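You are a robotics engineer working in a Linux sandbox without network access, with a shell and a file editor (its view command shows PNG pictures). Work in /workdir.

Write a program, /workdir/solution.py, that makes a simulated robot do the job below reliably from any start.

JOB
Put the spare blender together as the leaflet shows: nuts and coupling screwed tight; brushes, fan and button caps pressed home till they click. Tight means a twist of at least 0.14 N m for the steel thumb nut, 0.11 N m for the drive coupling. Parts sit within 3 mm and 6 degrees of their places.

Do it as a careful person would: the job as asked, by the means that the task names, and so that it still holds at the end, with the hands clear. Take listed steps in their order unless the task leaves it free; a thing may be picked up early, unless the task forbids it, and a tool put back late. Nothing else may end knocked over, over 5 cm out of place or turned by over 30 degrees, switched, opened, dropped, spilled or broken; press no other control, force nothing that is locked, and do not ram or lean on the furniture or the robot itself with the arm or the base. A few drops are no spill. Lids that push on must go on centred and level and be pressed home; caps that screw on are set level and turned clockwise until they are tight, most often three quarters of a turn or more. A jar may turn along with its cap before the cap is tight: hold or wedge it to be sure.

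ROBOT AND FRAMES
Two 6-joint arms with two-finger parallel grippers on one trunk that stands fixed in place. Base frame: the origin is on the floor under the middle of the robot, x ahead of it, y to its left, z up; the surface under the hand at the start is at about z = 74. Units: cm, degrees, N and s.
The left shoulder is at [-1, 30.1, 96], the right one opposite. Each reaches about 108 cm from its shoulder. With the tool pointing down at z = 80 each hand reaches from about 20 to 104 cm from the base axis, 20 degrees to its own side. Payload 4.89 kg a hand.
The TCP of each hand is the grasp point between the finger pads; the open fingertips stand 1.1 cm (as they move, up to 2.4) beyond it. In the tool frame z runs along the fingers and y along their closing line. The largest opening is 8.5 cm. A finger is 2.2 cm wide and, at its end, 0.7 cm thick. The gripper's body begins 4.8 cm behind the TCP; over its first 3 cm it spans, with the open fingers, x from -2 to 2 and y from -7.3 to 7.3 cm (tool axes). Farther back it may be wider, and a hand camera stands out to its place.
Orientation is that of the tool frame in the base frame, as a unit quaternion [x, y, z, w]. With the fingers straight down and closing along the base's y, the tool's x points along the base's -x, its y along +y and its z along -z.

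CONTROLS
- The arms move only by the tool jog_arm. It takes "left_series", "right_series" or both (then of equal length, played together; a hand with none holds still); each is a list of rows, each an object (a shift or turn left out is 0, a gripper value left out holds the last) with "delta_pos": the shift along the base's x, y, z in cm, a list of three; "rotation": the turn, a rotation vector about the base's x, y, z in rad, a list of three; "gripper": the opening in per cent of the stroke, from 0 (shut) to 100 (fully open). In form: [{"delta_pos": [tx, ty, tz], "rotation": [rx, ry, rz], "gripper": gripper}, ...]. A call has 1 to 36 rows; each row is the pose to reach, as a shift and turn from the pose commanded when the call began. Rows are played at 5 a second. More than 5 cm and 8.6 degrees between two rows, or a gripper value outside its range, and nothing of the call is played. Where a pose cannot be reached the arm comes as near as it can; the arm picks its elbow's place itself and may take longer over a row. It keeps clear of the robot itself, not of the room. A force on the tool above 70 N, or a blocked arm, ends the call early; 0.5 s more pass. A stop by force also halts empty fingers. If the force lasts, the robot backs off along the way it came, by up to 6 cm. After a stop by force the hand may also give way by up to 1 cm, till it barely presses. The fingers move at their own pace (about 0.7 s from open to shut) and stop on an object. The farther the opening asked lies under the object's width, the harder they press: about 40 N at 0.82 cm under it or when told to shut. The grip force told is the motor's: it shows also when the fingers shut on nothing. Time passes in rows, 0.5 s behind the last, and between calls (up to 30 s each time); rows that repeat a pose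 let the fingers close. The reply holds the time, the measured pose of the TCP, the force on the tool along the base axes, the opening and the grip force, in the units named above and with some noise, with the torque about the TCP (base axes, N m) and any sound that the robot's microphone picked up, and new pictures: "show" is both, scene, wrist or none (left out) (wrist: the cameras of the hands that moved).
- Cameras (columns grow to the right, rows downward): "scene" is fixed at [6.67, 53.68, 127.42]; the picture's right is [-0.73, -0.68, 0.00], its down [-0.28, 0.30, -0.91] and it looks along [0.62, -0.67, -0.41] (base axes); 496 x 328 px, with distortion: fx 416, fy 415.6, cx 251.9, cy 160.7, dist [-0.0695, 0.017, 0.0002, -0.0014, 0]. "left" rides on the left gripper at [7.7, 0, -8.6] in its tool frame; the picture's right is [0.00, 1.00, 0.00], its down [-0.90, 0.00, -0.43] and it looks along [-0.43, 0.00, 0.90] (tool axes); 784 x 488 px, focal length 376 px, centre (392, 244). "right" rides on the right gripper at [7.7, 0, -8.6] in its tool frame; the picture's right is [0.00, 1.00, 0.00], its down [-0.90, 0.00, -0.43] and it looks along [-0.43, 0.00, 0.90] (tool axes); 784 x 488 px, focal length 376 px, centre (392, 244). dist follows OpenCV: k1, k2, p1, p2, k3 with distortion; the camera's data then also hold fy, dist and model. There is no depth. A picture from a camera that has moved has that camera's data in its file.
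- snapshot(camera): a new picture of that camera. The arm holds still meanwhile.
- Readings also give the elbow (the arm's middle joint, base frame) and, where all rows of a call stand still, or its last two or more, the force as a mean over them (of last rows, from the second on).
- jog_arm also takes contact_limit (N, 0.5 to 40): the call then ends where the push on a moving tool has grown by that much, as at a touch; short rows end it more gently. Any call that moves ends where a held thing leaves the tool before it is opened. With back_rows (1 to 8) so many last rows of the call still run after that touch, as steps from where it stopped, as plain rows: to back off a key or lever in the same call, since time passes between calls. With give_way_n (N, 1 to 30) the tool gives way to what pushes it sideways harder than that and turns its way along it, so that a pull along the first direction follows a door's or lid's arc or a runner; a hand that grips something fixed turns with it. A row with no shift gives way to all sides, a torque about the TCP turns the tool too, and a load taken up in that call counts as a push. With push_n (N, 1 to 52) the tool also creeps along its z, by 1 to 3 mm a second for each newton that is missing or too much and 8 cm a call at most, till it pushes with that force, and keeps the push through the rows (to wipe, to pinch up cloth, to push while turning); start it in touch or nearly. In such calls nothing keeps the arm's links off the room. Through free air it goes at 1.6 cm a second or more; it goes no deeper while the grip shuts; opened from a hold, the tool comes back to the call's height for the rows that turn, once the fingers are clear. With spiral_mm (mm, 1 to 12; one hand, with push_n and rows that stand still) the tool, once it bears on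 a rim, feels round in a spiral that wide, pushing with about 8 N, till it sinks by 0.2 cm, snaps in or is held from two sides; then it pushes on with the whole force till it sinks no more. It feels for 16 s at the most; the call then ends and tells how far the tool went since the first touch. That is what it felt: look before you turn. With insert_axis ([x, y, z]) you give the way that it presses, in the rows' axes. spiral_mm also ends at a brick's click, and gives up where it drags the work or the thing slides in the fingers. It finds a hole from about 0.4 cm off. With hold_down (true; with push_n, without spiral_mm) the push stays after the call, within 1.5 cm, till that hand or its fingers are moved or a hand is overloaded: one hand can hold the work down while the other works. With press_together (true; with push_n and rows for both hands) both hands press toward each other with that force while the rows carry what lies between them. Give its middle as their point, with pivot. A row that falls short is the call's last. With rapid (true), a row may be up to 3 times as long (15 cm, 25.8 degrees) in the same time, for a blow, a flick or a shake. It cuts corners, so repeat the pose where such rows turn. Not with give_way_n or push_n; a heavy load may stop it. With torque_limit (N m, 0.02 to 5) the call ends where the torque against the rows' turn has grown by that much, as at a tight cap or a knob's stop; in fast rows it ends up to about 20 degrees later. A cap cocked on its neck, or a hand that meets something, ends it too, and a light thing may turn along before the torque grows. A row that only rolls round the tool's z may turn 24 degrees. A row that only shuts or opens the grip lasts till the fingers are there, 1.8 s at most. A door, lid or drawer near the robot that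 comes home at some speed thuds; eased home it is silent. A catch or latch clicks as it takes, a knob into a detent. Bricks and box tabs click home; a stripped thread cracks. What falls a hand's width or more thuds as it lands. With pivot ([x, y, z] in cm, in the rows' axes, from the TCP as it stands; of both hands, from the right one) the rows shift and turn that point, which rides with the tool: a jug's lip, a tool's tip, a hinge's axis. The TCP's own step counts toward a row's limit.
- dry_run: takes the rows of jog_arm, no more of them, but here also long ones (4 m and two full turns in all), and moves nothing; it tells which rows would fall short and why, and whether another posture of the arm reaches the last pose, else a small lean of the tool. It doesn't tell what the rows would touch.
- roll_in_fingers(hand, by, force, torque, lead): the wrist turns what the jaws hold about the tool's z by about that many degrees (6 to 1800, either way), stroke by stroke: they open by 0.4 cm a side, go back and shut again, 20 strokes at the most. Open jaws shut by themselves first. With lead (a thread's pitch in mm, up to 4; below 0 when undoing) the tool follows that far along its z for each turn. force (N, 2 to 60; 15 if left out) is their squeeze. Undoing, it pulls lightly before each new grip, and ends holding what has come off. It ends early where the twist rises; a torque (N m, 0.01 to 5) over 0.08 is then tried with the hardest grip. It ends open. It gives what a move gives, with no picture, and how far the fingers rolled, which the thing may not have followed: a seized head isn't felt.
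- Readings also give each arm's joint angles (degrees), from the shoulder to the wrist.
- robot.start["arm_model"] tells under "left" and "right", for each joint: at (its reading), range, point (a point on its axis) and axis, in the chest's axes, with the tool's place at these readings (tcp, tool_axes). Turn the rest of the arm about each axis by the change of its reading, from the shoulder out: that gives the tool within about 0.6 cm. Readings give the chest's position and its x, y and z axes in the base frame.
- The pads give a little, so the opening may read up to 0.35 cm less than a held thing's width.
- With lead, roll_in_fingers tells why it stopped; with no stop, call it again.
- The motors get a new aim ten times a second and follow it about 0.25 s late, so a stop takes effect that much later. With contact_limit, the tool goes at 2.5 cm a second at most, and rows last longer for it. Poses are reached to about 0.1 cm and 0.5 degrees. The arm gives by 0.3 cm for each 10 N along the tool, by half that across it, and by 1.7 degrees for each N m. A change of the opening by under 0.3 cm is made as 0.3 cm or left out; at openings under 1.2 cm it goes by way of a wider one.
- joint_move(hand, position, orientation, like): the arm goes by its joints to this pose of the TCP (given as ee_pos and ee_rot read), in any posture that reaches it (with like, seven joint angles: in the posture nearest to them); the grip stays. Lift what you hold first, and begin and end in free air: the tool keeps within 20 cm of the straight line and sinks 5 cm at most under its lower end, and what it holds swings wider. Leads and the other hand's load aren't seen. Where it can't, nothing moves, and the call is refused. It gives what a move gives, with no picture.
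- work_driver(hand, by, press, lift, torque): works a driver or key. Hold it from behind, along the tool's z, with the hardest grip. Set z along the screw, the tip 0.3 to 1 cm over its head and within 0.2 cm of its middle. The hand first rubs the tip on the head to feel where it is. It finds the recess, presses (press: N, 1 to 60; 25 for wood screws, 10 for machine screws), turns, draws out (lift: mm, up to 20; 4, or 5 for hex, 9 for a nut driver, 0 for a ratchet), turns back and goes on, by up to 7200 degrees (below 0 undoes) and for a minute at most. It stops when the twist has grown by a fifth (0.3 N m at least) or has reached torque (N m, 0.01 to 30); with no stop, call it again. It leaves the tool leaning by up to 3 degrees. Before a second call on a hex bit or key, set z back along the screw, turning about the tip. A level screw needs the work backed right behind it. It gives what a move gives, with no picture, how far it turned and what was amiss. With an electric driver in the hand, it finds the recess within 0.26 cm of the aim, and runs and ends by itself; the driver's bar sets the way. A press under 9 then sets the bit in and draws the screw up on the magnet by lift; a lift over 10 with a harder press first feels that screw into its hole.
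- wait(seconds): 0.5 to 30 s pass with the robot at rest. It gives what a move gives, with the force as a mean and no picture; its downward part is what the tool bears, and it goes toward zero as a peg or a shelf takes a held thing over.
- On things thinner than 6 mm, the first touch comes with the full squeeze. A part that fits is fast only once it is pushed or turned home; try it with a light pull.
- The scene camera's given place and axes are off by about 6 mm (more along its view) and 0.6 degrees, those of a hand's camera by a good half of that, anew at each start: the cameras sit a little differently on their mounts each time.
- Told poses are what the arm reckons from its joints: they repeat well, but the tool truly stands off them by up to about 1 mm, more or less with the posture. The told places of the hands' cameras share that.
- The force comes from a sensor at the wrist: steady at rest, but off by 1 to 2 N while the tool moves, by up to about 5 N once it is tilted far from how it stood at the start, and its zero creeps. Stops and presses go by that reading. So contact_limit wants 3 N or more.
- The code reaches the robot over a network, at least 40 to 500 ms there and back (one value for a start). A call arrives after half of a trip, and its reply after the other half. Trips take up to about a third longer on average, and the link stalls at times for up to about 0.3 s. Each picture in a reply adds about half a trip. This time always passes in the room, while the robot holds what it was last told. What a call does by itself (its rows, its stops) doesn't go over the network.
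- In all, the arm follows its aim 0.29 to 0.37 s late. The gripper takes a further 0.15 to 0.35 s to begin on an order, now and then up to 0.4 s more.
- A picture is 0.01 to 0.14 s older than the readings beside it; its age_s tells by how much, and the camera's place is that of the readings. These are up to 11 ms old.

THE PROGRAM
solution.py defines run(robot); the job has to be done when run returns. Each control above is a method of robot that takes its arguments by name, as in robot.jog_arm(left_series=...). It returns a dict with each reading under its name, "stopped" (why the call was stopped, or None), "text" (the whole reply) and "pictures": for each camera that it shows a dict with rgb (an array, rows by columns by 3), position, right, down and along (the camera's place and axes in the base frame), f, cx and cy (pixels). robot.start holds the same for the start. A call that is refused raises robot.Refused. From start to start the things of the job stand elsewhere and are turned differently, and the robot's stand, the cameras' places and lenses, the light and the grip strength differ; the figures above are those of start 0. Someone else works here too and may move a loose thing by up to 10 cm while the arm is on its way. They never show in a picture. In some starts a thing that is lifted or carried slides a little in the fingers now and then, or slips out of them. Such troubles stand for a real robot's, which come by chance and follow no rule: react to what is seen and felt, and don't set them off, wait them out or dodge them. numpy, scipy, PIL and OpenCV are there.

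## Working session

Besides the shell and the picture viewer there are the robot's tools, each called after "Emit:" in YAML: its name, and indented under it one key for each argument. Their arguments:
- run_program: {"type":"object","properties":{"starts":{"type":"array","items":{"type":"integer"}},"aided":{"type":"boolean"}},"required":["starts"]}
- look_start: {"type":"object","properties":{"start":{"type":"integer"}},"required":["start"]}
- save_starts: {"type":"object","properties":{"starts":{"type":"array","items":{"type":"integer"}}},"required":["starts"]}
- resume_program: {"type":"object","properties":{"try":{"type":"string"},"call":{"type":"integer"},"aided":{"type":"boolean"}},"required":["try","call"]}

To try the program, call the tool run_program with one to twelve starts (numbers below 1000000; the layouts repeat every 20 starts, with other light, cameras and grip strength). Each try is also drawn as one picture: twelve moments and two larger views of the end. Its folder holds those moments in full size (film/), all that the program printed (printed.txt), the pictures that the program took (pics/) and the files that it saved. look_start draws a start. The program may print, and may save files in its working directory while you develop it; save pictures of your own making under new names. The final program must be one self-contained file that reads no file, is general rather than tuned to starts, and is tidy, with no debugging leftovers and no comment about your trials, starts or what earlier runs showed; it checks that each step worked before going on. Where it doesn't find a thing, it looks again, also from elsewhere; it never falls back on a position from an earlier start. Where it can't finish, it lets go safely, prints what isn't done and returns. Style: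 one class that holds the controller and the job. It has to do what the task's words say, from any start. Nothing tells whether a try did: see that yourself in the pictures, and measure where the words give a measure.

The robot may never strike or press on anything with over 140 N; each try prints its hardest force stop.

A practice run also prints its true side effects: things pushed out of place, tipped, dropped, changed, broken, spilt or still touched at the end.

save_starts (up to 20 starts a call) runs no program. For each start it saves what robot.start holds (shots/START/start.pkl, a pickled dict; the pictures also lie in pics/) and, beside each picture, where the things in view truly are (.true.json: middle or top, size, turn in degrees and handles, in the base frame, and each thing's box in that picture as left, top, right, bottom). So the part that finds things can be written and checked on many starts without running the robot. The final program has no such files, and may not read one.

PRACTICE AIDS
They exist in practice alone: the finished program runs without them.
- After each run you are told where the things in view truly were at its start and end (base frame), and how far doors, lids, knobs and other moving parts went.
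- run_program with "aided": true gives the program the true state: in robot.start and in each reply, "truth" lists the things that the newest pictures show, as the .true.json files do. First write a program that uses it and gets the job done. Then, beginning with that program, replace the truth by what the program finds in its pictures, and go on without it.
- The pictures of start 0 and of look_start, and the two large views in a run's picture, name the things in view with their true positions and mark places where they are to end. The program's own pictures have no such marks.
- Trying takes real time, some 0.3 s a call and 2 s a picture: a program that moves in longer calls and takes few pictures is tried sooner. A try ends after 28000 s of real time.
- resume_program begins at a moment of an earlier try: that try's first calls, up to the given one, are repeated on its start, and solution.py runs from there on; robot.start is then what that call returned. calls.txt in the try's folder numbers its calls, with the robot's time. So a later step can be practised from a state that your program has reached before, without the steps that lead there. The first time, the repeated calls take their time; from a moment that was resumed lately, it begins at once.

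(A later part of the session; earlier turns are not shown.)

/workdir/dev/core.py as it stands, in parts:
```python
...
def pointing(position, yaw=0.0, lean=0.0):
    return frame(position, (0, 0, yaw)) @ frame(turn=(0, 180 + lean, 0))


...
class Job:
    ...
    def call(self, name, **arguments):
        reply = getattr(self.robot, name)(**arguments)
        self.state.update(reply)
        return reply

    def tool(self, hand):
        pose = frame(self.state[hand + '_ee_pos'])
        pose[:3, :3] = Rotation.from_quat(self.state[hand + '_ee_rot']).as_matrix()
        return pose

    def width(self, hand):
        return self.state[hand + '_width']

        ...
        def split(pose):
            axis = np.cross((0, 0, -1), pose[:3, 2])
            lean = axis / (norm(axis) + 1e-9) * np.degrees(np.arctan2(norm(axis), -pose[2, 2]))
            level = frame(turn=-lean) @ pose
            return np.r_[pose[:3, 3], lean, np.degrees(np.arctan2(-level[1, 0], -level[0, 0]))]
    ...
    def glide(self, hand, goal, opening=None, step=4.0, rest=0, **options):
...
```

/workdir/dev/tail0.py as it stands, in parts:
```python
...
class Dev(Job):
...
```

```bash
cd /workdir && cat dev/tail0.py dev/e1.py && ls dev runs shots/0 shots/0/pics && cat runs/007_start2/printed.txt | head -150
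```

```text
import pickle, time
np.set_printoptions(precision=2, suppress=True, linewidth=200)
FLAT=(1,1,0.02,0.05,0.05,10); I4=np.eye(4)
class Dev(Job):
    n=0
    def call(s,name,**a):
        s.n+=1
        r=super().call(name,**a)
        base={'time','chest'}
        extra=[l for l in r['text'].split('\n') if not l.startswith(('time:','left_','right_','chest','taken','stops so far','left joints','right joints'))]
        if extra or r['stopped']: print('   #%d'%s.n,name,' | '.join(extra)[:400])
        return r
    def show(s,name,view,bodies,zoom=2):
        im=cv2.resize(view.rgb[:,:,::-1].clip(0,255).astype('u1'),None,fx=zoom,fy=zoom,interpolation=cv2.INTER_CUBIC)
        if bodies:
            p,w=s.contour(view,bodies)
            for u in np.round((s.project(view,p)+.5)*zoom-.5).astype(int): cv2.circle(im,(int(u[0]),int(u[1])),1,(0,255,0),-1)
        cv2.imwrite(name+'.jpg',im,[1,92])
    def F(s,h): return np.array(s.state[h+'_wrist_force'])
    def rep(s,h,tag,ref=None):
        p=s.tool(h)[:3,3]-(0 if ref is None else ref[:3,3])
        print(tag,'#%d'%s.n,'t',s.state['time'],'p',p,'F',s.F(h),'T',s.state[h+'_torque'],'w',s.width(h),'g',s.state[h+'_grip_force'])
    def calib(s,h,guess):
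        views=[]; P=[(SHAPES['plate'],I4)]
        for yaw,lean in ((-80,0),(0,-20),(0,15),(80,0),(80,-20)):
            s.glide(h,pointing(guess[:3,3],yaw,lean)@frame((0,0,-18)),8.5,rest=1)
            views.append(s.look(h))
            if len(views)==1:
                guess=s.sweep(views[0],P,guess,3); guess=s.fit(views,P,guess,(1,1,.3,.05,.05,5)).pose
        r=s.fit(views,P,guess,(1,1,.5,.05,.05,5),spans=(12,8,6,4,3,2,1.5),calibrate=True)
        print('calib',r.pose[:3,3],turn_of(r.pose),r.change,r.match,r.spread*10)
        return r.pose
    def settle(s,h,goal,tol=0.02):
        for k in range(3):
            if norm(s.tool(h)[:3,3]-goal[:3,3])<tol: break
            s.play(h,[goal]*2)
    def see(s,h,kind,pose,doubt=FLAT,radius=1.,name=None,screens=()):
        v=s.look(h); B=[(SHAPES[kind],I4)]
        if radius: pose=s.sweep(v,B,pose,radius,screens=screens)
        r=s.fit([v],B,pose,doubt,screens,axes=np.eye(3))
        print('see',kind,r.pose[:3,3],turn_of(r.pose),'match %.2f n %d'%(r.match,r.count))
        if name: s.show(name,v,[(SHAPES[kind],r.pose)])
        return r.pose,v
    def held(s,h,kind,hold,v,name=None):
        T=s.tool(h)
        r=s.fit([v],[(SHAPES[kind],I4)],T@hold,(.2,.1,.2,1,3,1),axes=T[:3,:3])
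        print('held',kind,r.change,'spread',r.spread,'match %.2f n %d'%(r.match,r.count))
        if name: s.show(name,v,[(SHAPES[kind],r.pose)])
        return inverse(T)@r.pose
    def over(s,h,goal,opening=None,z=92):
        T=s.tool(h)
        if T[2,3]<z-1: s.glide(h,raised(T,z-T[2,3]))
        s.glide(h,raised(goal,z-goal[2,3]),opening)
    def pick(s,h,kind,pose,grasp,size,squeeze=1.,name=None,up=5,gap=1.6,doubt=FLAT):
        """grasp: tool pose in world relative to the part's position (as function)"""
        s.over(h,grasp(pose),size+gap); s.glide(h,raised(grasp(pose),up),rest=1)
        pose,v=s.see(h,kind,pose,doubt,name=name)
        G=grasp(pose); s.glide(h,raised(G,1.5)); s.glide(h,G,step=.5,contact_limit=8); s.settle(h,G,.04); s.rep(h,'at grasp',G)
        s.grip(h,max(size-squeeze,0)); s.rep(h,'gripped',G)
        hold=inverse(s.tool(h))@pose
        s.glide(h,raised(G,1.5),step=.5); s.rep(h,'lifted',G)
        return hold
def axial(low,size,yaw=0,lean=0):
    return lambda pose: pointing(pose[:3,3]+(0,0,low),yaw,lean)@frame((0,0,-reach_of_tips(size)))
def run(robot):
    j=Dev(robot); h='right'
    j.glide('left',pointing((42,45,110)))
    j.glide(h,pointing((50,-25,100)))
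    plate=j.calib(h,frame((59,-17,75.5)))
    G=pointing((45,-12,90))
    j.glide(h,G); j.rep(h,'a',G)
    for k in range(3): j.play(h,[G]); j.rep(h,'corr',G); print(turn_of(j.tool(h)@inverse(G)))
    for k in range(3): j.call('jog_arm',right_series=[{}]); j.rep(h,'null',G)
    for k in range(5): j.call('jog_arm',right_series=[{'delta_pos':[0,0,-.5]},{'delta_pos':[0,0,-1]}]); j.rep(h,'down',G); print(turn_of(j.tool(h)@inverse(G)))
    for k in range(3): j.call('wait',seconds=2); j.rep(h,'wait',G)
    for i,(p,st,yaw,err) in enumerate((((50,-3.9),STUDS[0],-55,0),((51.6,9.9),STUDS[1],55,0.08),((55.6,12),STUDS[2],0,0.16),((77.1,-3.1),STUDS[3],0,0.3))):
        hold=j.pick(h,'mount',frame((*p,74)),axial(.3,1.6,90 if i in(1,2) else 0),1.6,.3,name=f'm{i}')
        part=plate@frame((*st,0)); G=pointing(part[:3,3],yaw)@frame(-hold[:3,3])
        j.over(h,G); j.glide(h,raised(G,7),rest=1)
        plate,v=j.see(h,'plate',plate,radius=0,name=f'p{i}'); hold=j.held(h,'mount',hold,v,f'h{i}')
        part=plate@frame((*st,0)); G=shifted(pointing(part[:3,3],yaw)@frame(-hold[:3,3]),(err,0,0))
        j.glide(h,raised(G,3.1)); j.settle(h,raised(G,3.1)); j.rep(h,'above',G)
        r=j.glide(h,raised(G,-.2),step=.2,contact_limit=6); j.rep(h,'down',G)
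        if j.tool(h)[2,3]-G[2,3]>.2:
            r=j.play(h,[j.tool(h)]*3,push_n=12,spiral_mm=4); j.rep(h,'spiral',G)
        j.grip(h,2.6); j.rep(h,'open',G); j.glide(h,raised(G,6),rest=1)
        j.see(h,'mount',part,(.1,.1,.3,1,1,1),0,f'v{i}')
    hold=j.pick(h,'motor',frame((53.8,-32.2,74)),lambda p:p@pointing((0,0,5.9),90),5.0,1,name='mo',up=8,gap=2)
    part=plate@frame((2.2,0,1.4)); G=part@inverse(hold)
    j.over(h,G,z=96); j.glide(h,raised(G,5),rest=1)
    plate,v=j.see(h,'plate',plate,radius=0,name='p5',screens=[(SHAPES['motor'],j.tool(h)@hold)]); hold=j.held(h,'motor',hold,v,'h5')
    part=plate@frame((2.2,0,1.4)); G=part@inverse(hold)
    j.glide(h,raised(G,1.8)); j.settle(h,raised(G,1.8)); j.rep(h,'above',G)
    r=j.glide(h,raised(G,-.2),step=.2,contact_limit=12); j.rep(h,'down',G)
    if j.tool(h)[2,3]-G[2,3]>.2:
        r=j.play(h,[j.tool(h)]*3,push_n=12,spiral_mm=4); j.rep(h,'spiral',G)
    j.grip(h,6.5); j.glide(h,raised(G,9),rest=1)
    j.see(h,'motor',part,(.1,.1,.3,1,1,1),0,'v5')
    pickle.dump((j.mount_error,plate,j.n),open('/workdir/dev/s2_a.pkl','wb'))
dev:
core.py
e1.py
g1.py
kin.py
lib0.py
m1.py
m2.py
m3.py
m4.py
m5.py
mont.py
montage.py
ortho.py
par1.pkl
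par2.pkl
par2l.pkl
s2_a.pkl
tail0.py
vis.py

runs:
002_start1
003_start1
004_start1
005_start2
006_start2
007_start2

shots/0:
pics
start.pkl

shots/0/pics:
000_left.json
000_left.png
000_left.true.json
000_right.json
000_right.png
000_right.true.json
000_scene.json
000_scene.png
000_scene.true.json
calib [ 58.92 -16.98  75.54] [ 0.02  0.02 -0.01] [ 0.4  -0.1   0.37  0.02 -0.01  0.01  0.24  0.17 -0.26 -0.23  0.35 -0.08] 0.8258412279787067 [0.05 0.06 0.18 0.42 0.39 2.06 0.51 0.38 0.19 0.72 1.31 1.71]
a #13 t 23.2 p [ 0.01 -0.03 -0.01] F [0.8 0.5 0.2] T [-0.06, 0.12, 0.01] w 8.51 g 0.0
corr #14 t 24.0 p [-0.02  0.04 -0.02] F [ 0.6  0.5 -0.1] T [-0.07, 0.08, 0.0] w 8.51 g 0.0
[0.11 0.11 0.23]
corr #15 t 24.9 p [ 0.02 -0.04  0.  ] F [ 0.8  0.6 -0.1] T [-0.09, 0.11, 0.0] w 8.51 g 0.0
[0.11 0.11 0.23]
corr #16 t 25.8 p [-0.01  0.05  0.  ] F [0.4 0.4 0.5] T [-0.04, 0.05, -0.01] w 8.51 g 0.0
[-0.34 -0.11 -0.23]
null #17 t 26.7 p [-0.01  0.05  0.  ] F [ 0.2  0.2 -0.1] T [-0.02, 0.02, -0.01] w 8.51 g 0.0
null #18 t 27.6 p [-0.01  0.05  0.  ] F [0.2 0.3 0.3] T [-0.02, 0.01, 0.0] w 8.51 g 0.0
null #19 t 28.5 p [-0.01  0.05  0.  ] F [-0.3  0.3  0. ] T [-0.04, -0.05, -0.01] w 8.51 g 0.1
down #20 t 29.6 p [-0.02  0.04 -1.01] F [0.4 0.4 0.2] T [-0.07, 0.05, 0.01] w 8.51 g 0.0
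[-0.34  0.   -0.23]
down #21 t 30.6 p [-0.05  0.04 -2.03] F [0.5 0.  0.2] T [0.0, 0.07, 0.01] w 8.51 g 0.0
[-0.34  0.   -0.23]
down #22 t 31.7 p [-0.05  0.03 -3.01] F [ 0.7 -0.2 -0.5] T [0.03, 0.11, 0.0] w 8.51 g 0.1
[-0.34 -0.11 -0.23]
down #23 t 32.8 p [-0.03  0.02 -4.03] F [0.6 0.  0.1] T [-0.01, 0.07, 0.01] w 8.51 g 0.1
[-0.34  0.   -0.23]
down #24 t 33.9 p [-0.03  0.06 -5.01] F [0.7 0.3 0. ] T [-0.05, 0.1, 0.01] w 8.51 g 0.1
[-0.34 -0.11 -0.23]
wait #25 t 36.5 p [-0.04  0.06 -5.01] F [0.6 0.4 0.4] T [-0.05, 0.07, 0.01] w 8.51 g 0.1
wait #26 t 39.0 p [-0.04  0.06 -5.01] F [0.7 0.1 0.4] T [-0.03, 0.09, 0.02] w 8.51 g 0.1
wait #27 t 41.6 p [-0.04  0.06 -5.01] F [0.6 0.1 0.4] T [-0.01, 0.08, 0.01] w 8.51 g 0.2
see mount [49.9  -3.84 74.  ] [-0.   -0.   -0.03] match 0.87 n 64
at grasp #36 t 51.3 p [ 0.01 -0.01  0.01] F [0.8 0.2 0.1] T [-0.02, 0.11, 0.0] w 3.2 g 0.0
gripped #37 t 53.0 p [ 0.01 -0.01  0.01] F [ 1.   0.4 -0.2] T [-0.06, 0.15, 0.0] w 1.49 g 8.2
lifted #38 t 54.3 p [0.09 0.03 1.48] F [ 0.9  0.  -1.1] T [0.0, 0.13, -0.02] w 1.49 g 8.2
see plate [ 58.92 -16.99  75.55] [0.02 0.   0.14] match 0.78 n 472
held mount [-0.17 -0.04  0.22 -0.3   1.42  0.01] spread [0.05 0.01 0.07 0.59 0.97 1.  ] match 0.66 n 66
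   #43 jog_arm stops so far: 1, the hardest at 73 N | stopped in row 1 (right hand): the force on the tool passed its limit at 73 N (the readings are from after the stop); the commanded pose is now the measured one
   #44 jog_arm stops so far: 2, the hardest at 78 N | stopped in row 2 (right hand): the force on the tool passed its limit at 78 N (the readings are from after the stop); the commanded pose is now the measured one
   #45 jog_arm stops so far: 3, the hardest at 78 N | stopped in row 2 (right hand): the force on the tool passed its limit at 77 N (the readings are from after the stop); the commanded pose is now the measured one
   #46 jog_arm stops so far: 4, the hardest at 78 N | stopped in row 2 (right hand): the force on the tool passed its limit at 74 N (the readings are from after the stop); the commanded pose is now the measured one
above #46 t 63.5 p [ 0.74 -0.04  6.17] F [4.4 3.5 5.7] T [-0.35, 0.29, 0.0] w 1.45 g 7.7
   #47 jog_arm stops so far: 4, the hardest at 78 N | stopped in row 3 (right hand): the force on the tool changed by as much as was asked; the commanded pose now lies on the row's line, as far along as the tool got
down #47 t 64.7 p [ 0.76 -0.03  6.21] F [2.6 1.6 7.7] T [-0.31, 0.31, 0.01] w 1.45 g 7.7
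   #48 jog_arm the right tool went since the first touch: [1.33, 0.66, -4.61] | stops so far: 4, the hardest at 78 N
spiral #48 t 74.8 p [2.1  0.61 1.6 ] F [2.2 1.5 2.7] T [-0.26, 0.22, 0.05] w 1.49 g 8.8
   #49 jog_arm stops so far: 4, the hardest at 78 N
open #49 t 76.5 p [2.12 0.69 1.54] F [2.5 2.3 1.4] T [-0.14, 0.08, 0.02] w 2.64 g 0.0
   #50 jog_arm stops so far: 4, the hardest at 78 N
see mount [ 58.41 -19.78  75.86] [ 0.15 -0.08  0.14] match -0.00 n 65
   #52 jog_arm stops so far: 4, the hardest at 78 N
   #53 jog_arm stops so far: 4, the hardest at 78 N
   #54 jog_arm stops so far: 4, the hardest at 78 N
see mount [51.48  9.94 74.  ] [ 0.   -0.    0.06] match 0.86 n 65
   #56 jog_arm stops so far: 4, the hardest at 78 N
   #57 jog_arm stops so far: 4, the hardest at 78 N
   #58 jog_arm stops so far: 4, the hardest at 78 N
   #59 jog_arm stops so far: 4, the hardest at 78 N
   #60 jog_arm stops so far: 4, the hardest at 78 N
at grasp #60 t 90.6 p [ 0.06 -0.    0.05] F [0.3 0.1 0.1] T [-0.02, 0.04, -0.01] w 3.23 g 0.1
   #61 jog_arm stops so far: 4, the hardest at 78 N
gripped #61 t 92.4 p [ 0.06 -0.    0.05] F [ 0.6 -0.2 -0.1] T [0.03, 0.07, 0.0] w 1.45 g 7.7
   #62 jog_arm stops so far: 4, the hardest at 78 N
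lifted #62 t 93.7 p [ 0.03 -0.01  1.48] F [ 0.4  0.4 -0.3] T [-0.06, 0.05, -0.02] w 1.45 g 8.1
   #63 jog_arm stops so far: 4, the hardest at 78 N
   #64 jog_arm stops so far: 4, the hardest at 78 N
   #65 jog_arm stops so far: 5, the hardest at 78 N | stopped in row 3 (right hand): the force on the tool passed its limit at 70 N (the readings are from after the stop); the commanded pose is now the measured one
see plate [ 58.99 -17.1   75.55] [ 0.02 -0.   -1.63] match 0.21 n 462
held mount [-0.06  0.05  0.2   0.1   1.67 -0.  ] spread [0.06 0.01 0.09 0.63 0.84 1.  ] match 0.65 n 61
   #67 jog_arm stops so far: 6, the hardest at 87 N | stopped in row 1 (right hand): the force on the tool passed its limit at 87 N (the readings are from after the stop); the commanded pose is now the measured one
   #68 jog_arm stops so far: 7, the hardest at 87 N | stopped in row 2 (right hand): the force on the tool passed its limit at 79 N (the readings are from after the stop); the commanded pose is now the measured one
   #69 jog_arm stops so far: 8, the hardest at 87 N | stopped in row 2 (right hand): the force on the tool passed its limit at 79 N (the readings are from after the stop); the commanded pose is now the measured one
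   #70 jog_arm stops so far: 9, the hardest at 87 N | stopped in row 2 (right hand): the force on the tool passed its limit at 76 N (the readings are from after the stop); the commanded pose is now the measured one
above #70 t 103.2 p [0.92 0.04 6.36] F [ 3.8 -3.4  6. ] T [0.14, 0.32, 0.0] w 1.45 g 7.6
   #71 jog_arm stops so far: 9, the hardest at 87 N | stopped in row 3 (right hand): the force on the tool changed by as much as was asked; the commanded pose now lies on the row's line, as far along as the tool got
down #71 t 104.3 p [0.95 0.03 6.4 ] F [ 2.6 -0.8  7.9] T [0.12, 0.37, 0.03] w 1.39 g 7.7
   #72 jog_arm the right tool went since the first touch: [0.59, 0.16, -1.86] | stops so far: 9, the hardest at 87 N | stopped in row 3 (right hand): it sank and bears again, or is held from two sides; the commanded pose is now the measured one
spiral #72 t 114.3 p [1.54 0.19 4.54] F [0.1 0.  0.7] T [0.03, 0.09, 0.01] w 1.45 g 8.4
   #73 jog_arm stops so far: 9, the hardest at 87 N
open #73 t 116.2 p [1.69 0.11 4.61] F [ 4.1 -2.3  0.3] T [0.09, 0.19, -0.01] w 2.51 g 0.0
   #74 jog_arm stops so far: 9, the hardest at 87 N
see mount [ 58.49 -14.24  75.84] [-0.09 -0.06 -1.63] match 0.23 n 65
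   #76 jog_arm stops so far: 9, the hardest at 87 N
   #77 jog_arm stops so far: 9, the hardest at 87 N
   #78 jog_arm stops so far: 9, the hardest at 87 N
see mount [55.52 11.97 74.  ] [ 0.   -0.   -0.02] match 0.86 n 65
   #80 jog_arm stops so far: 9, the hardest at 87 N
   #81 jog_arm stops so far: 9, the hardest at 87 N
   #82 jog_arm stops so far: 9, the hardest at 87 N
   #83 jog_arm stops so far: 9, the hardest at 87 N
   #84 jog_arm stops so far: 9, the hardest at 87 N
at grasp #84 t 128.1 p [-0.03 -0.03  0.06] F [0.7 0.6 0.2] T [-0.07, 0.09, 0.01] w 3.2 g 0.1
   #85 jog_arm stops so far: 9, the hardest at 87 N
gripped #85 t 129.7 p [-0.03 -0.03  0.06] F [ 0.6  0.1 -0.3] T [-0.02, 0.09, 0.0] w 1.49 g 6.6
   #86 jog_arm stops so far: 9, the hardest at 87 N
lifted #86 t 131.0 p [0.02 0.02 1.53] F [-0.1 -0.3 -1. ] T [0.06, -0.02, -0.01] w 1.49 g 6.5
   #87 jog_arm stops so far: 9, the hardest at 87 N
   #88 jog_arm stops so far: 9, the hardest at 87 N
   #89 jog_arm stops so far: 9, the hardest at 87 N
see plate [ 58.94 -16.99  75.54] [ 0.02  0.01 -1.08] match 0.14 n 370
held mount [-0.12  0.03  0.18  0.18 -1.07  0.  ] spread [0.05 0.01 0.07 0.6  0.96 1.  ] match 0.70 n 60
   #91 jog_arm stops so far: 9, the hardest at 87 N
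   #92 jog_arm stops so far: 9, the hardest at 87 N
   #93 jog_arm stops so far: 9, the hardest at 87 N
   #94 jog_arm stops so far: 9, the hardest at 87 N
above #94 t 141.2 p [ 0.02 -0.08  3.14] F [ 0.3 -0.1 -0.3] T [0.03, 0.05, 0.0] w 1.49 g 5.7
   #95 jog_arm stops so far: 9, the hardest at 87 N | stopped in row 9 (right hand): the force on the tool changed by as much as was asked; the commanded pose now lies on the row's line, as far along as the tool got
down #95 t 143.5 p [-0.04 -0.04  2.1 ] F [ 1.2  0.1 -0.6] T [-0.02, 0.15, 0.02] w 1.49 g 6.4
   #96 jog_arm the right tool went since the first touch: [0.12, -0.4, -0.58] | stops so far: 9, the hardest at 87 N | stopped in row 3 (right hand): it sank and bears again, or is held from two sides; the commanded pose is now the measured one
spiral #96 t 148.4 p [ 0.09 -0.44  1.52] F [ 0.4 -0.3  2. ] T [-0.1, 0.09, 0.0] w 1.49 g 6.3
   #97 jog_arm stops so far: 9, the hardest at 87 N
open #97 t 149.9 p [ 0.1  -0.48  1.48] F [ 0.6 -1.6 -1.4] T [-0.15, 0.01, 0.0] w 2.64 g 0.1
   #98 jog_arm stops so far: 9, the hardest at 87 N
see mount [ 63.81 -19.65  75.57] [-0.33  0.09 -1.08] match 0.09 n 65
   #100 jog_arm stops so far: 9, the hardest at 87 N
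   #101 jog_arm stops so far: 9, the hardest at 87 N
   #102 jog_arm stops so far: 9, the hardest at 87 N
see mount [77.05 -3.08 74.  ] [-0. -0.  0.] match 0.85 n 65
   #104 jog_arm stops so far: 9, the hardest at 87 N
   #105 jog_arm stops so far: 9, the hardest at 87 N | stopped in row 3 (right hand): the force on the tool changed by as much as was asked; the commanded pose now lies on the row's line, as far along as the tool got
   #106 jog_arm stops so far: 10, the hardest at 87 N | stopped in row 2 (right hand): the force on the tool passed its limit at 78 N (the readings are from after the stop); the commanded pose is now the measured one
   #107 jog_arm stops so far: 11, the hardest at 87 N | stopped in row 2 (right hand): the force on the tool passed its limit at 70 N (the readings are from after the stop); the commanded pose is now the measured one
   #108 jog_arm stops so far: 11, the hardest at 87 N
at grasp #108 t 161.0 p [0.77 0.2  3.98] F [ 3.2 -3.6 66.9] T [2.78, 0.64, -0.01] w 3.43 g 7.8
   #109 jog_arm stops so far: 12, the hardest at 87 N | stopped in row 2 (right hand): the force on the tool passed its limit at 79 N (the readings are from after the stop); the commanded pose is now the measured one
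gripped #109 t 162.4 p [0.85 0.25 3.83] F [ 0.7 -0.6 -0.5] T [0.07, 0.13, 0.0] w 1.32 g 0.0
   #110 jog_arm stops so far: 12, the hardest at 87 N
lifted #110 t 164.1 p [ 0.09 -0.1   1.62] F [ 0.9 -1.1  2.4] T [0.19, 0.1, -0.01] w 1.35 g 0.2
   #111 jog_arm stops so far: 12, the hardest at 87 N
   #112 jog_arm stops so far: 12, the hardest at 87 N
   #113 jog_arm stops so far: 12, the hardest at 87 N
see plate [ 58.92 -16.92  75.54] [ 0.02  0.01 -1.2 ] match 0.26 n 244
held mount [-0.15  0.01 -0.02 -0.03 -3.97 -0.05] spread [0.08 0.04 0.18 0.97 1.61 1.  ] match -0.12 n 74
   #115 jog_arm stops so far: 12, the hardest at 87 N
   #116 jog_arm stops so far: 12, the hardest at 87 N
   #117 jog_arm stops so far: 12, the hardest at 87 N
   #118 jog_arm stops so far: 12, the hardest at 87 N
above #118 t 173.0 p [0.01 0.03 3.15] F [ 0.2  0.  -1.2] T [0.0, 0.02, 0.0] w 1.32 g 0.1
   #119 jog_arm stops so far: 12, the hardest at 87 N
down #119 t 177.1 p [-0.02 -0.03 -0.18] F [ 0.5  0.5 -0.1] T [-0.06, 0.06, 0.01] w 1.32 g 0.1
   #120 jog_arm stops so far: 12, the hardest at 87 N
open #120 t 178.8 p [-0.02 -0.03 -0.18] F [ 0.6 -0.2  0.3] T [0.03, 0.08, 0.0] w 2.64 g 0.1
   #121 jog_arm stops so far: 12, the hardest at 87 N
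see mount [ 63.87 -14.31  75.53] [ 0.01  0.01 -1.2 ] match 0.02 n 58
   #123 jog_arm stops so far: 12, the hardest at 87 N
   #124 jog_arm stops so far: 12, the hardest at 87 N
   #125 jog_arm stops so far: 12, the hardest at 87 N
see motor [ 53.77 -32.23  74.01] [-0.    0.01  0.61] match 0.74 n 432
   #127 jog_arm stops so far: 12, the hardest at 87 N
   #128 jog_arm stops so far: 12, the hardest at 87 N
   #129 jog_arm stops so far: 12, the hardest at 87 N
   #130 jog_arm stops so far: 12, the hardest at 87 N
   #131 jog_arm stops so far: 12, the hardest at 87 N
at grasp #131 t 191.7 p [-0.06 -0.    0.07] F [ 1.2  0.6 -0.3] T [-0.07, 0.16, 0.0] w 7.03 g 0.1
   #132 jog_arm stops so far: 12, the hardest at 87 N
gripped #132 t 194.2 p [-0.08  0.02  0.15] F [-2.1  0.1  3.5] T [0.04, -0.02, 0.01] w 4.88 g 40.4
   #133 jog_arm stops so far: 12, the hardest at 87 N
```

```bash
cd /workdir && cat runs/007_start2/printed.txt | tail -n +150; ls runs/007_start2 runs/007_start2/film; cat dev/mont.py; nproc; free -g
```

```text
   #133 jog_arm stops so far: 12, the hardest at 87 N
lifted #133 t 195.5 p [-0.01 -0.06  1.34] F [ 0.3  0.2 -5.6] T [-0.02, 0.05, 0.0] w 4.88 g 40.9
   #134 jog_arm stops so far: 12, the hardest at 87 N
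   #135 jog_arm stops so far: 12, the hardest at 87 N
   #136 jog_arm stops so far: 12, the hardest at 87 N
see plate [ 58.91 -17.04  75.54] [ 0.02  0.01 -0.06] match 0.36 n 370
held motor [-0.    0.08  0.02  0.27  0.02 -0.13] spread [0.01 0.01 0.02 0.09 0.18 0.16] match 0.70 n 499
   #138 jog_arm stops so far: 12, the hardest at 87 N
   #139 jog_arm stops so far: 12, the hardest at 87 N
   #140 jog_arm stops so far: 12, the hardest at 87 N
above #140 t 203.3 p [ 0.02 -0.    1.8 ] F [ 0.5  0.5 -4.7] T [-0.07, 0.04, 0.0] w 4.88 g 39.8
   #141 jog_arm stops so far: 12, the hardest at 87 N | stopped in row 7 (right hand): the force on the tool changed by as much as was asked; the commanded pose now lies on the row's line, as far along as the tool got
down #141 t 205.3 p [0.01 0.01 1.27] F [ 0.5  0.8 -2.8] T [-0.04, -0.01, 0.01] w 4.88 g 39.9
   #142 jog_arm the right tool went since the first touch: [-0.21, -0.04, 0.0] | stops so far: 12, the hardest at 87 N
spiral #142 t 222.6 p [-0.23 -0.05  1.27] F [1.2 1.8 1.1] T [-0.11, 0.06, 0.0] w 4.88 g 40.0
   #143 jog_arm stops so far: 12, the hardest at 87 N
   #144 jog_arm stops so far: 12, the hardest at 87 N
see motor [ 61.09 -16.89  76.81] [0.71 0.34 0.21] match 0.34 n 416
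runs/007_start2:
calls.txt
film
film.png
h0.jpg
h1.jpg
h2.jpg
h3.jpg
h5.jpg
m0.jpg
m1.jpg
m2.jpg
m3.jpg
mo.jpg
p0.jpg
p1.jpg
p2.jpg
p3.jpg
p5.jpg
pics
printed.txt
solution.py
v0.jpg
v1.jpg
v2.jpg
v3.jpg
v5.jpg

runs/007_start2/film:
00_0s.png
01_18s.png
02_28s.png
03_45s.png
04_64s.png
05_84s.png
06_101s.png
07_121s.png
08_144s.png
09_169s.png
10_188s.png
11_226s.png
import sys,cv2,numpy as np
# usage: mont.py out cols scale [crop x0,y0,x1,y1|-] files...
out,cols,sc,crop=sys.argv[1],int(sys.argv[2]),float(sys.argv[3]),sys.argv[4]
ims=[]
for f in sys.argv[5:]:
    im=cv2.imread(f)
    if crop!='-':
        x0,y0,x1,y1=map(int,crop.split(',')); im=im[y0:y1,x0:x1]
    im=cv2.resize(im,None,fx=sc,fy=sc,interpolation=cv2.INTER_CUBIC if sc>1 else cv2.INTER_AREA)
    cv2.putText(im,f.split('/')[-1][:-4],(3,14),0,0.5,(0,255,255),1)
    ims.append(im)
h=max(i.shape[0] for i in ims); w=max(i.shape[1] for i in ims)
ims=[np.pad(i,((0,h-i.shape[0]),(0,w-i.shape[1]),(0,0))) for i in ims]
while len(ims)%cols: ims.append(np.zeros_like(ims[0]))
cv2.imwrite(out,np.vstack([np.hstack(ims[i:i+cols]) for i in range(0,len(ims),cols)]))
2
               total        used        free      shared  buff/cache   available
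Mem:               3           0           3           0           0           3
Swap:              0           0           0
```

View /workdir/start0/pics/000_scene.png

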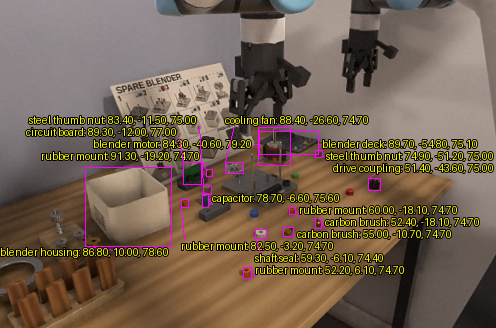

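View /workdir/runs/007_start2/p0.jpg

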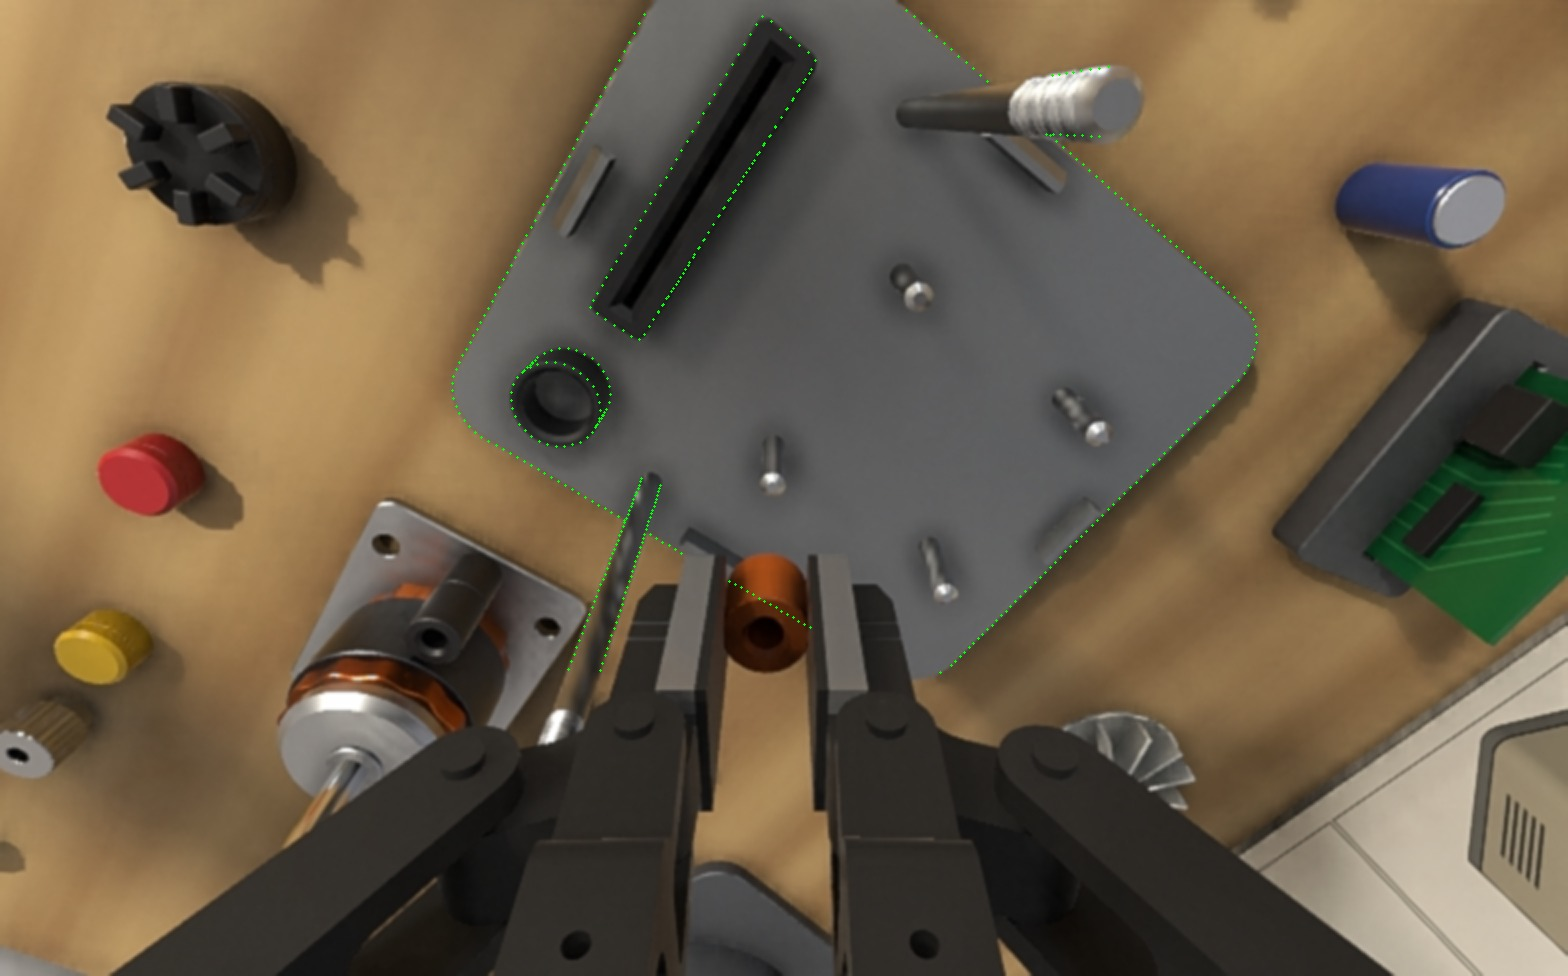

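```bash
cd /workdir && mkdir -p data
cat > dev/e2.py <<'EOF'
def run(robot):
    import os
    j=Dev(robot); out=[]; truth={}
    def keep(r,h):
        p=r['pictures'][h]
        out.append(dict(pic={k:(cv2.imencode('.png',v)[1] if k=='rgb' else v) for k,v in p.items()},hand=h,tool=j.tool(h),width=j.width(h),truth=r.get('truth')))
    keep(robot.start,'left'); keep(robot.start,'right')
    for x in (43,57,71,84):
        j.glide('left',pointing((x,12,101)),rest=1); keep(j.call('snapshot',camera='left'),'left')
    j.glide('left',pointing((42,45,110)))
    for y,xs in ((-35,(84,71,57,43)),(-12,(43,57,71,81))):
        for x in xs:
            j.glide('right',pointing((x,y,101)),rest=1); keep(j.call('snapshot',camera='right'),'right')
    pickle.dump(out,open('/workdir/data/sv_%s.pkl'%os.getcwd().split('start')[-1],'wb'))
    print(os.getcwd())
EOF
cat dev/core.py dev/tail0.py dev/e2.py > solution.py; python3 - <<'EOF'
import pickle
for s in range(20):
    d=pickle.load(open(f'/workdir/shots/{s}/start.pkl','rb'))
    print(s,d['left_ee_pos'],d['right_ee_pos'])
EOF
```

```text
0 [55.97, -2.86, 101.83] [61.62, -49.14, 99.63]
1 [56.06, -0.0, 108.87] [39.08, -40.17, 104.66]
2 [47.15, -5.41, 99.41] [34.52, -44.15, 100.29]
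3 [55.85, 4.58, 102.72] [41.07, -38.13, 106.52]
4 [56.05, -0.2, 105.92] [55.72, -48.74, 108.92]
5 [60.11, 1.28, 100.57] [36.27, -42.77, 98.53]
6 [56.04, -0.34, 107.74] [39.3, -39.93, 100.63]
7 [56.08, -0.26, 107.99] [39.59, -39.7, 100.85]
8 [56.01, -2.97, 107.76] [45.2, -51.23, 105.17]
9 [56.06, -0.7, 108.96] [46.35, -58.24, 105.45]
10 [55.75, 6.07, 104.45] [40.41, -38.84, 103.28]
11 [55.96, -2.8, 103.32] [39.77, -50.44, 100.48]
12 [55.14, 10.1, 107.86] [45.94, -40.83, 104.26]
13 [66.31, 9.06, 98.16] [44.75, -33.68, 101.09]
14 [55.81, -4.81, 104.83] [38.3, -40.94, 98.19]
15 [56.07, 0.03, 102.16] [39.73, -39.51, 104.34]
16 [56.11, -0.2, 100.81] [35.74, -43.16, 106.52]
17 [56.03, 1.55, 106.43] [57.22, -43.45, 98.28]
18 [56.06, 0.41, 105.41] [43.78, -35.06, 103.05]
19 [55.18, 9.91, 103.6] [53.67, -43.91, 108.24]
```

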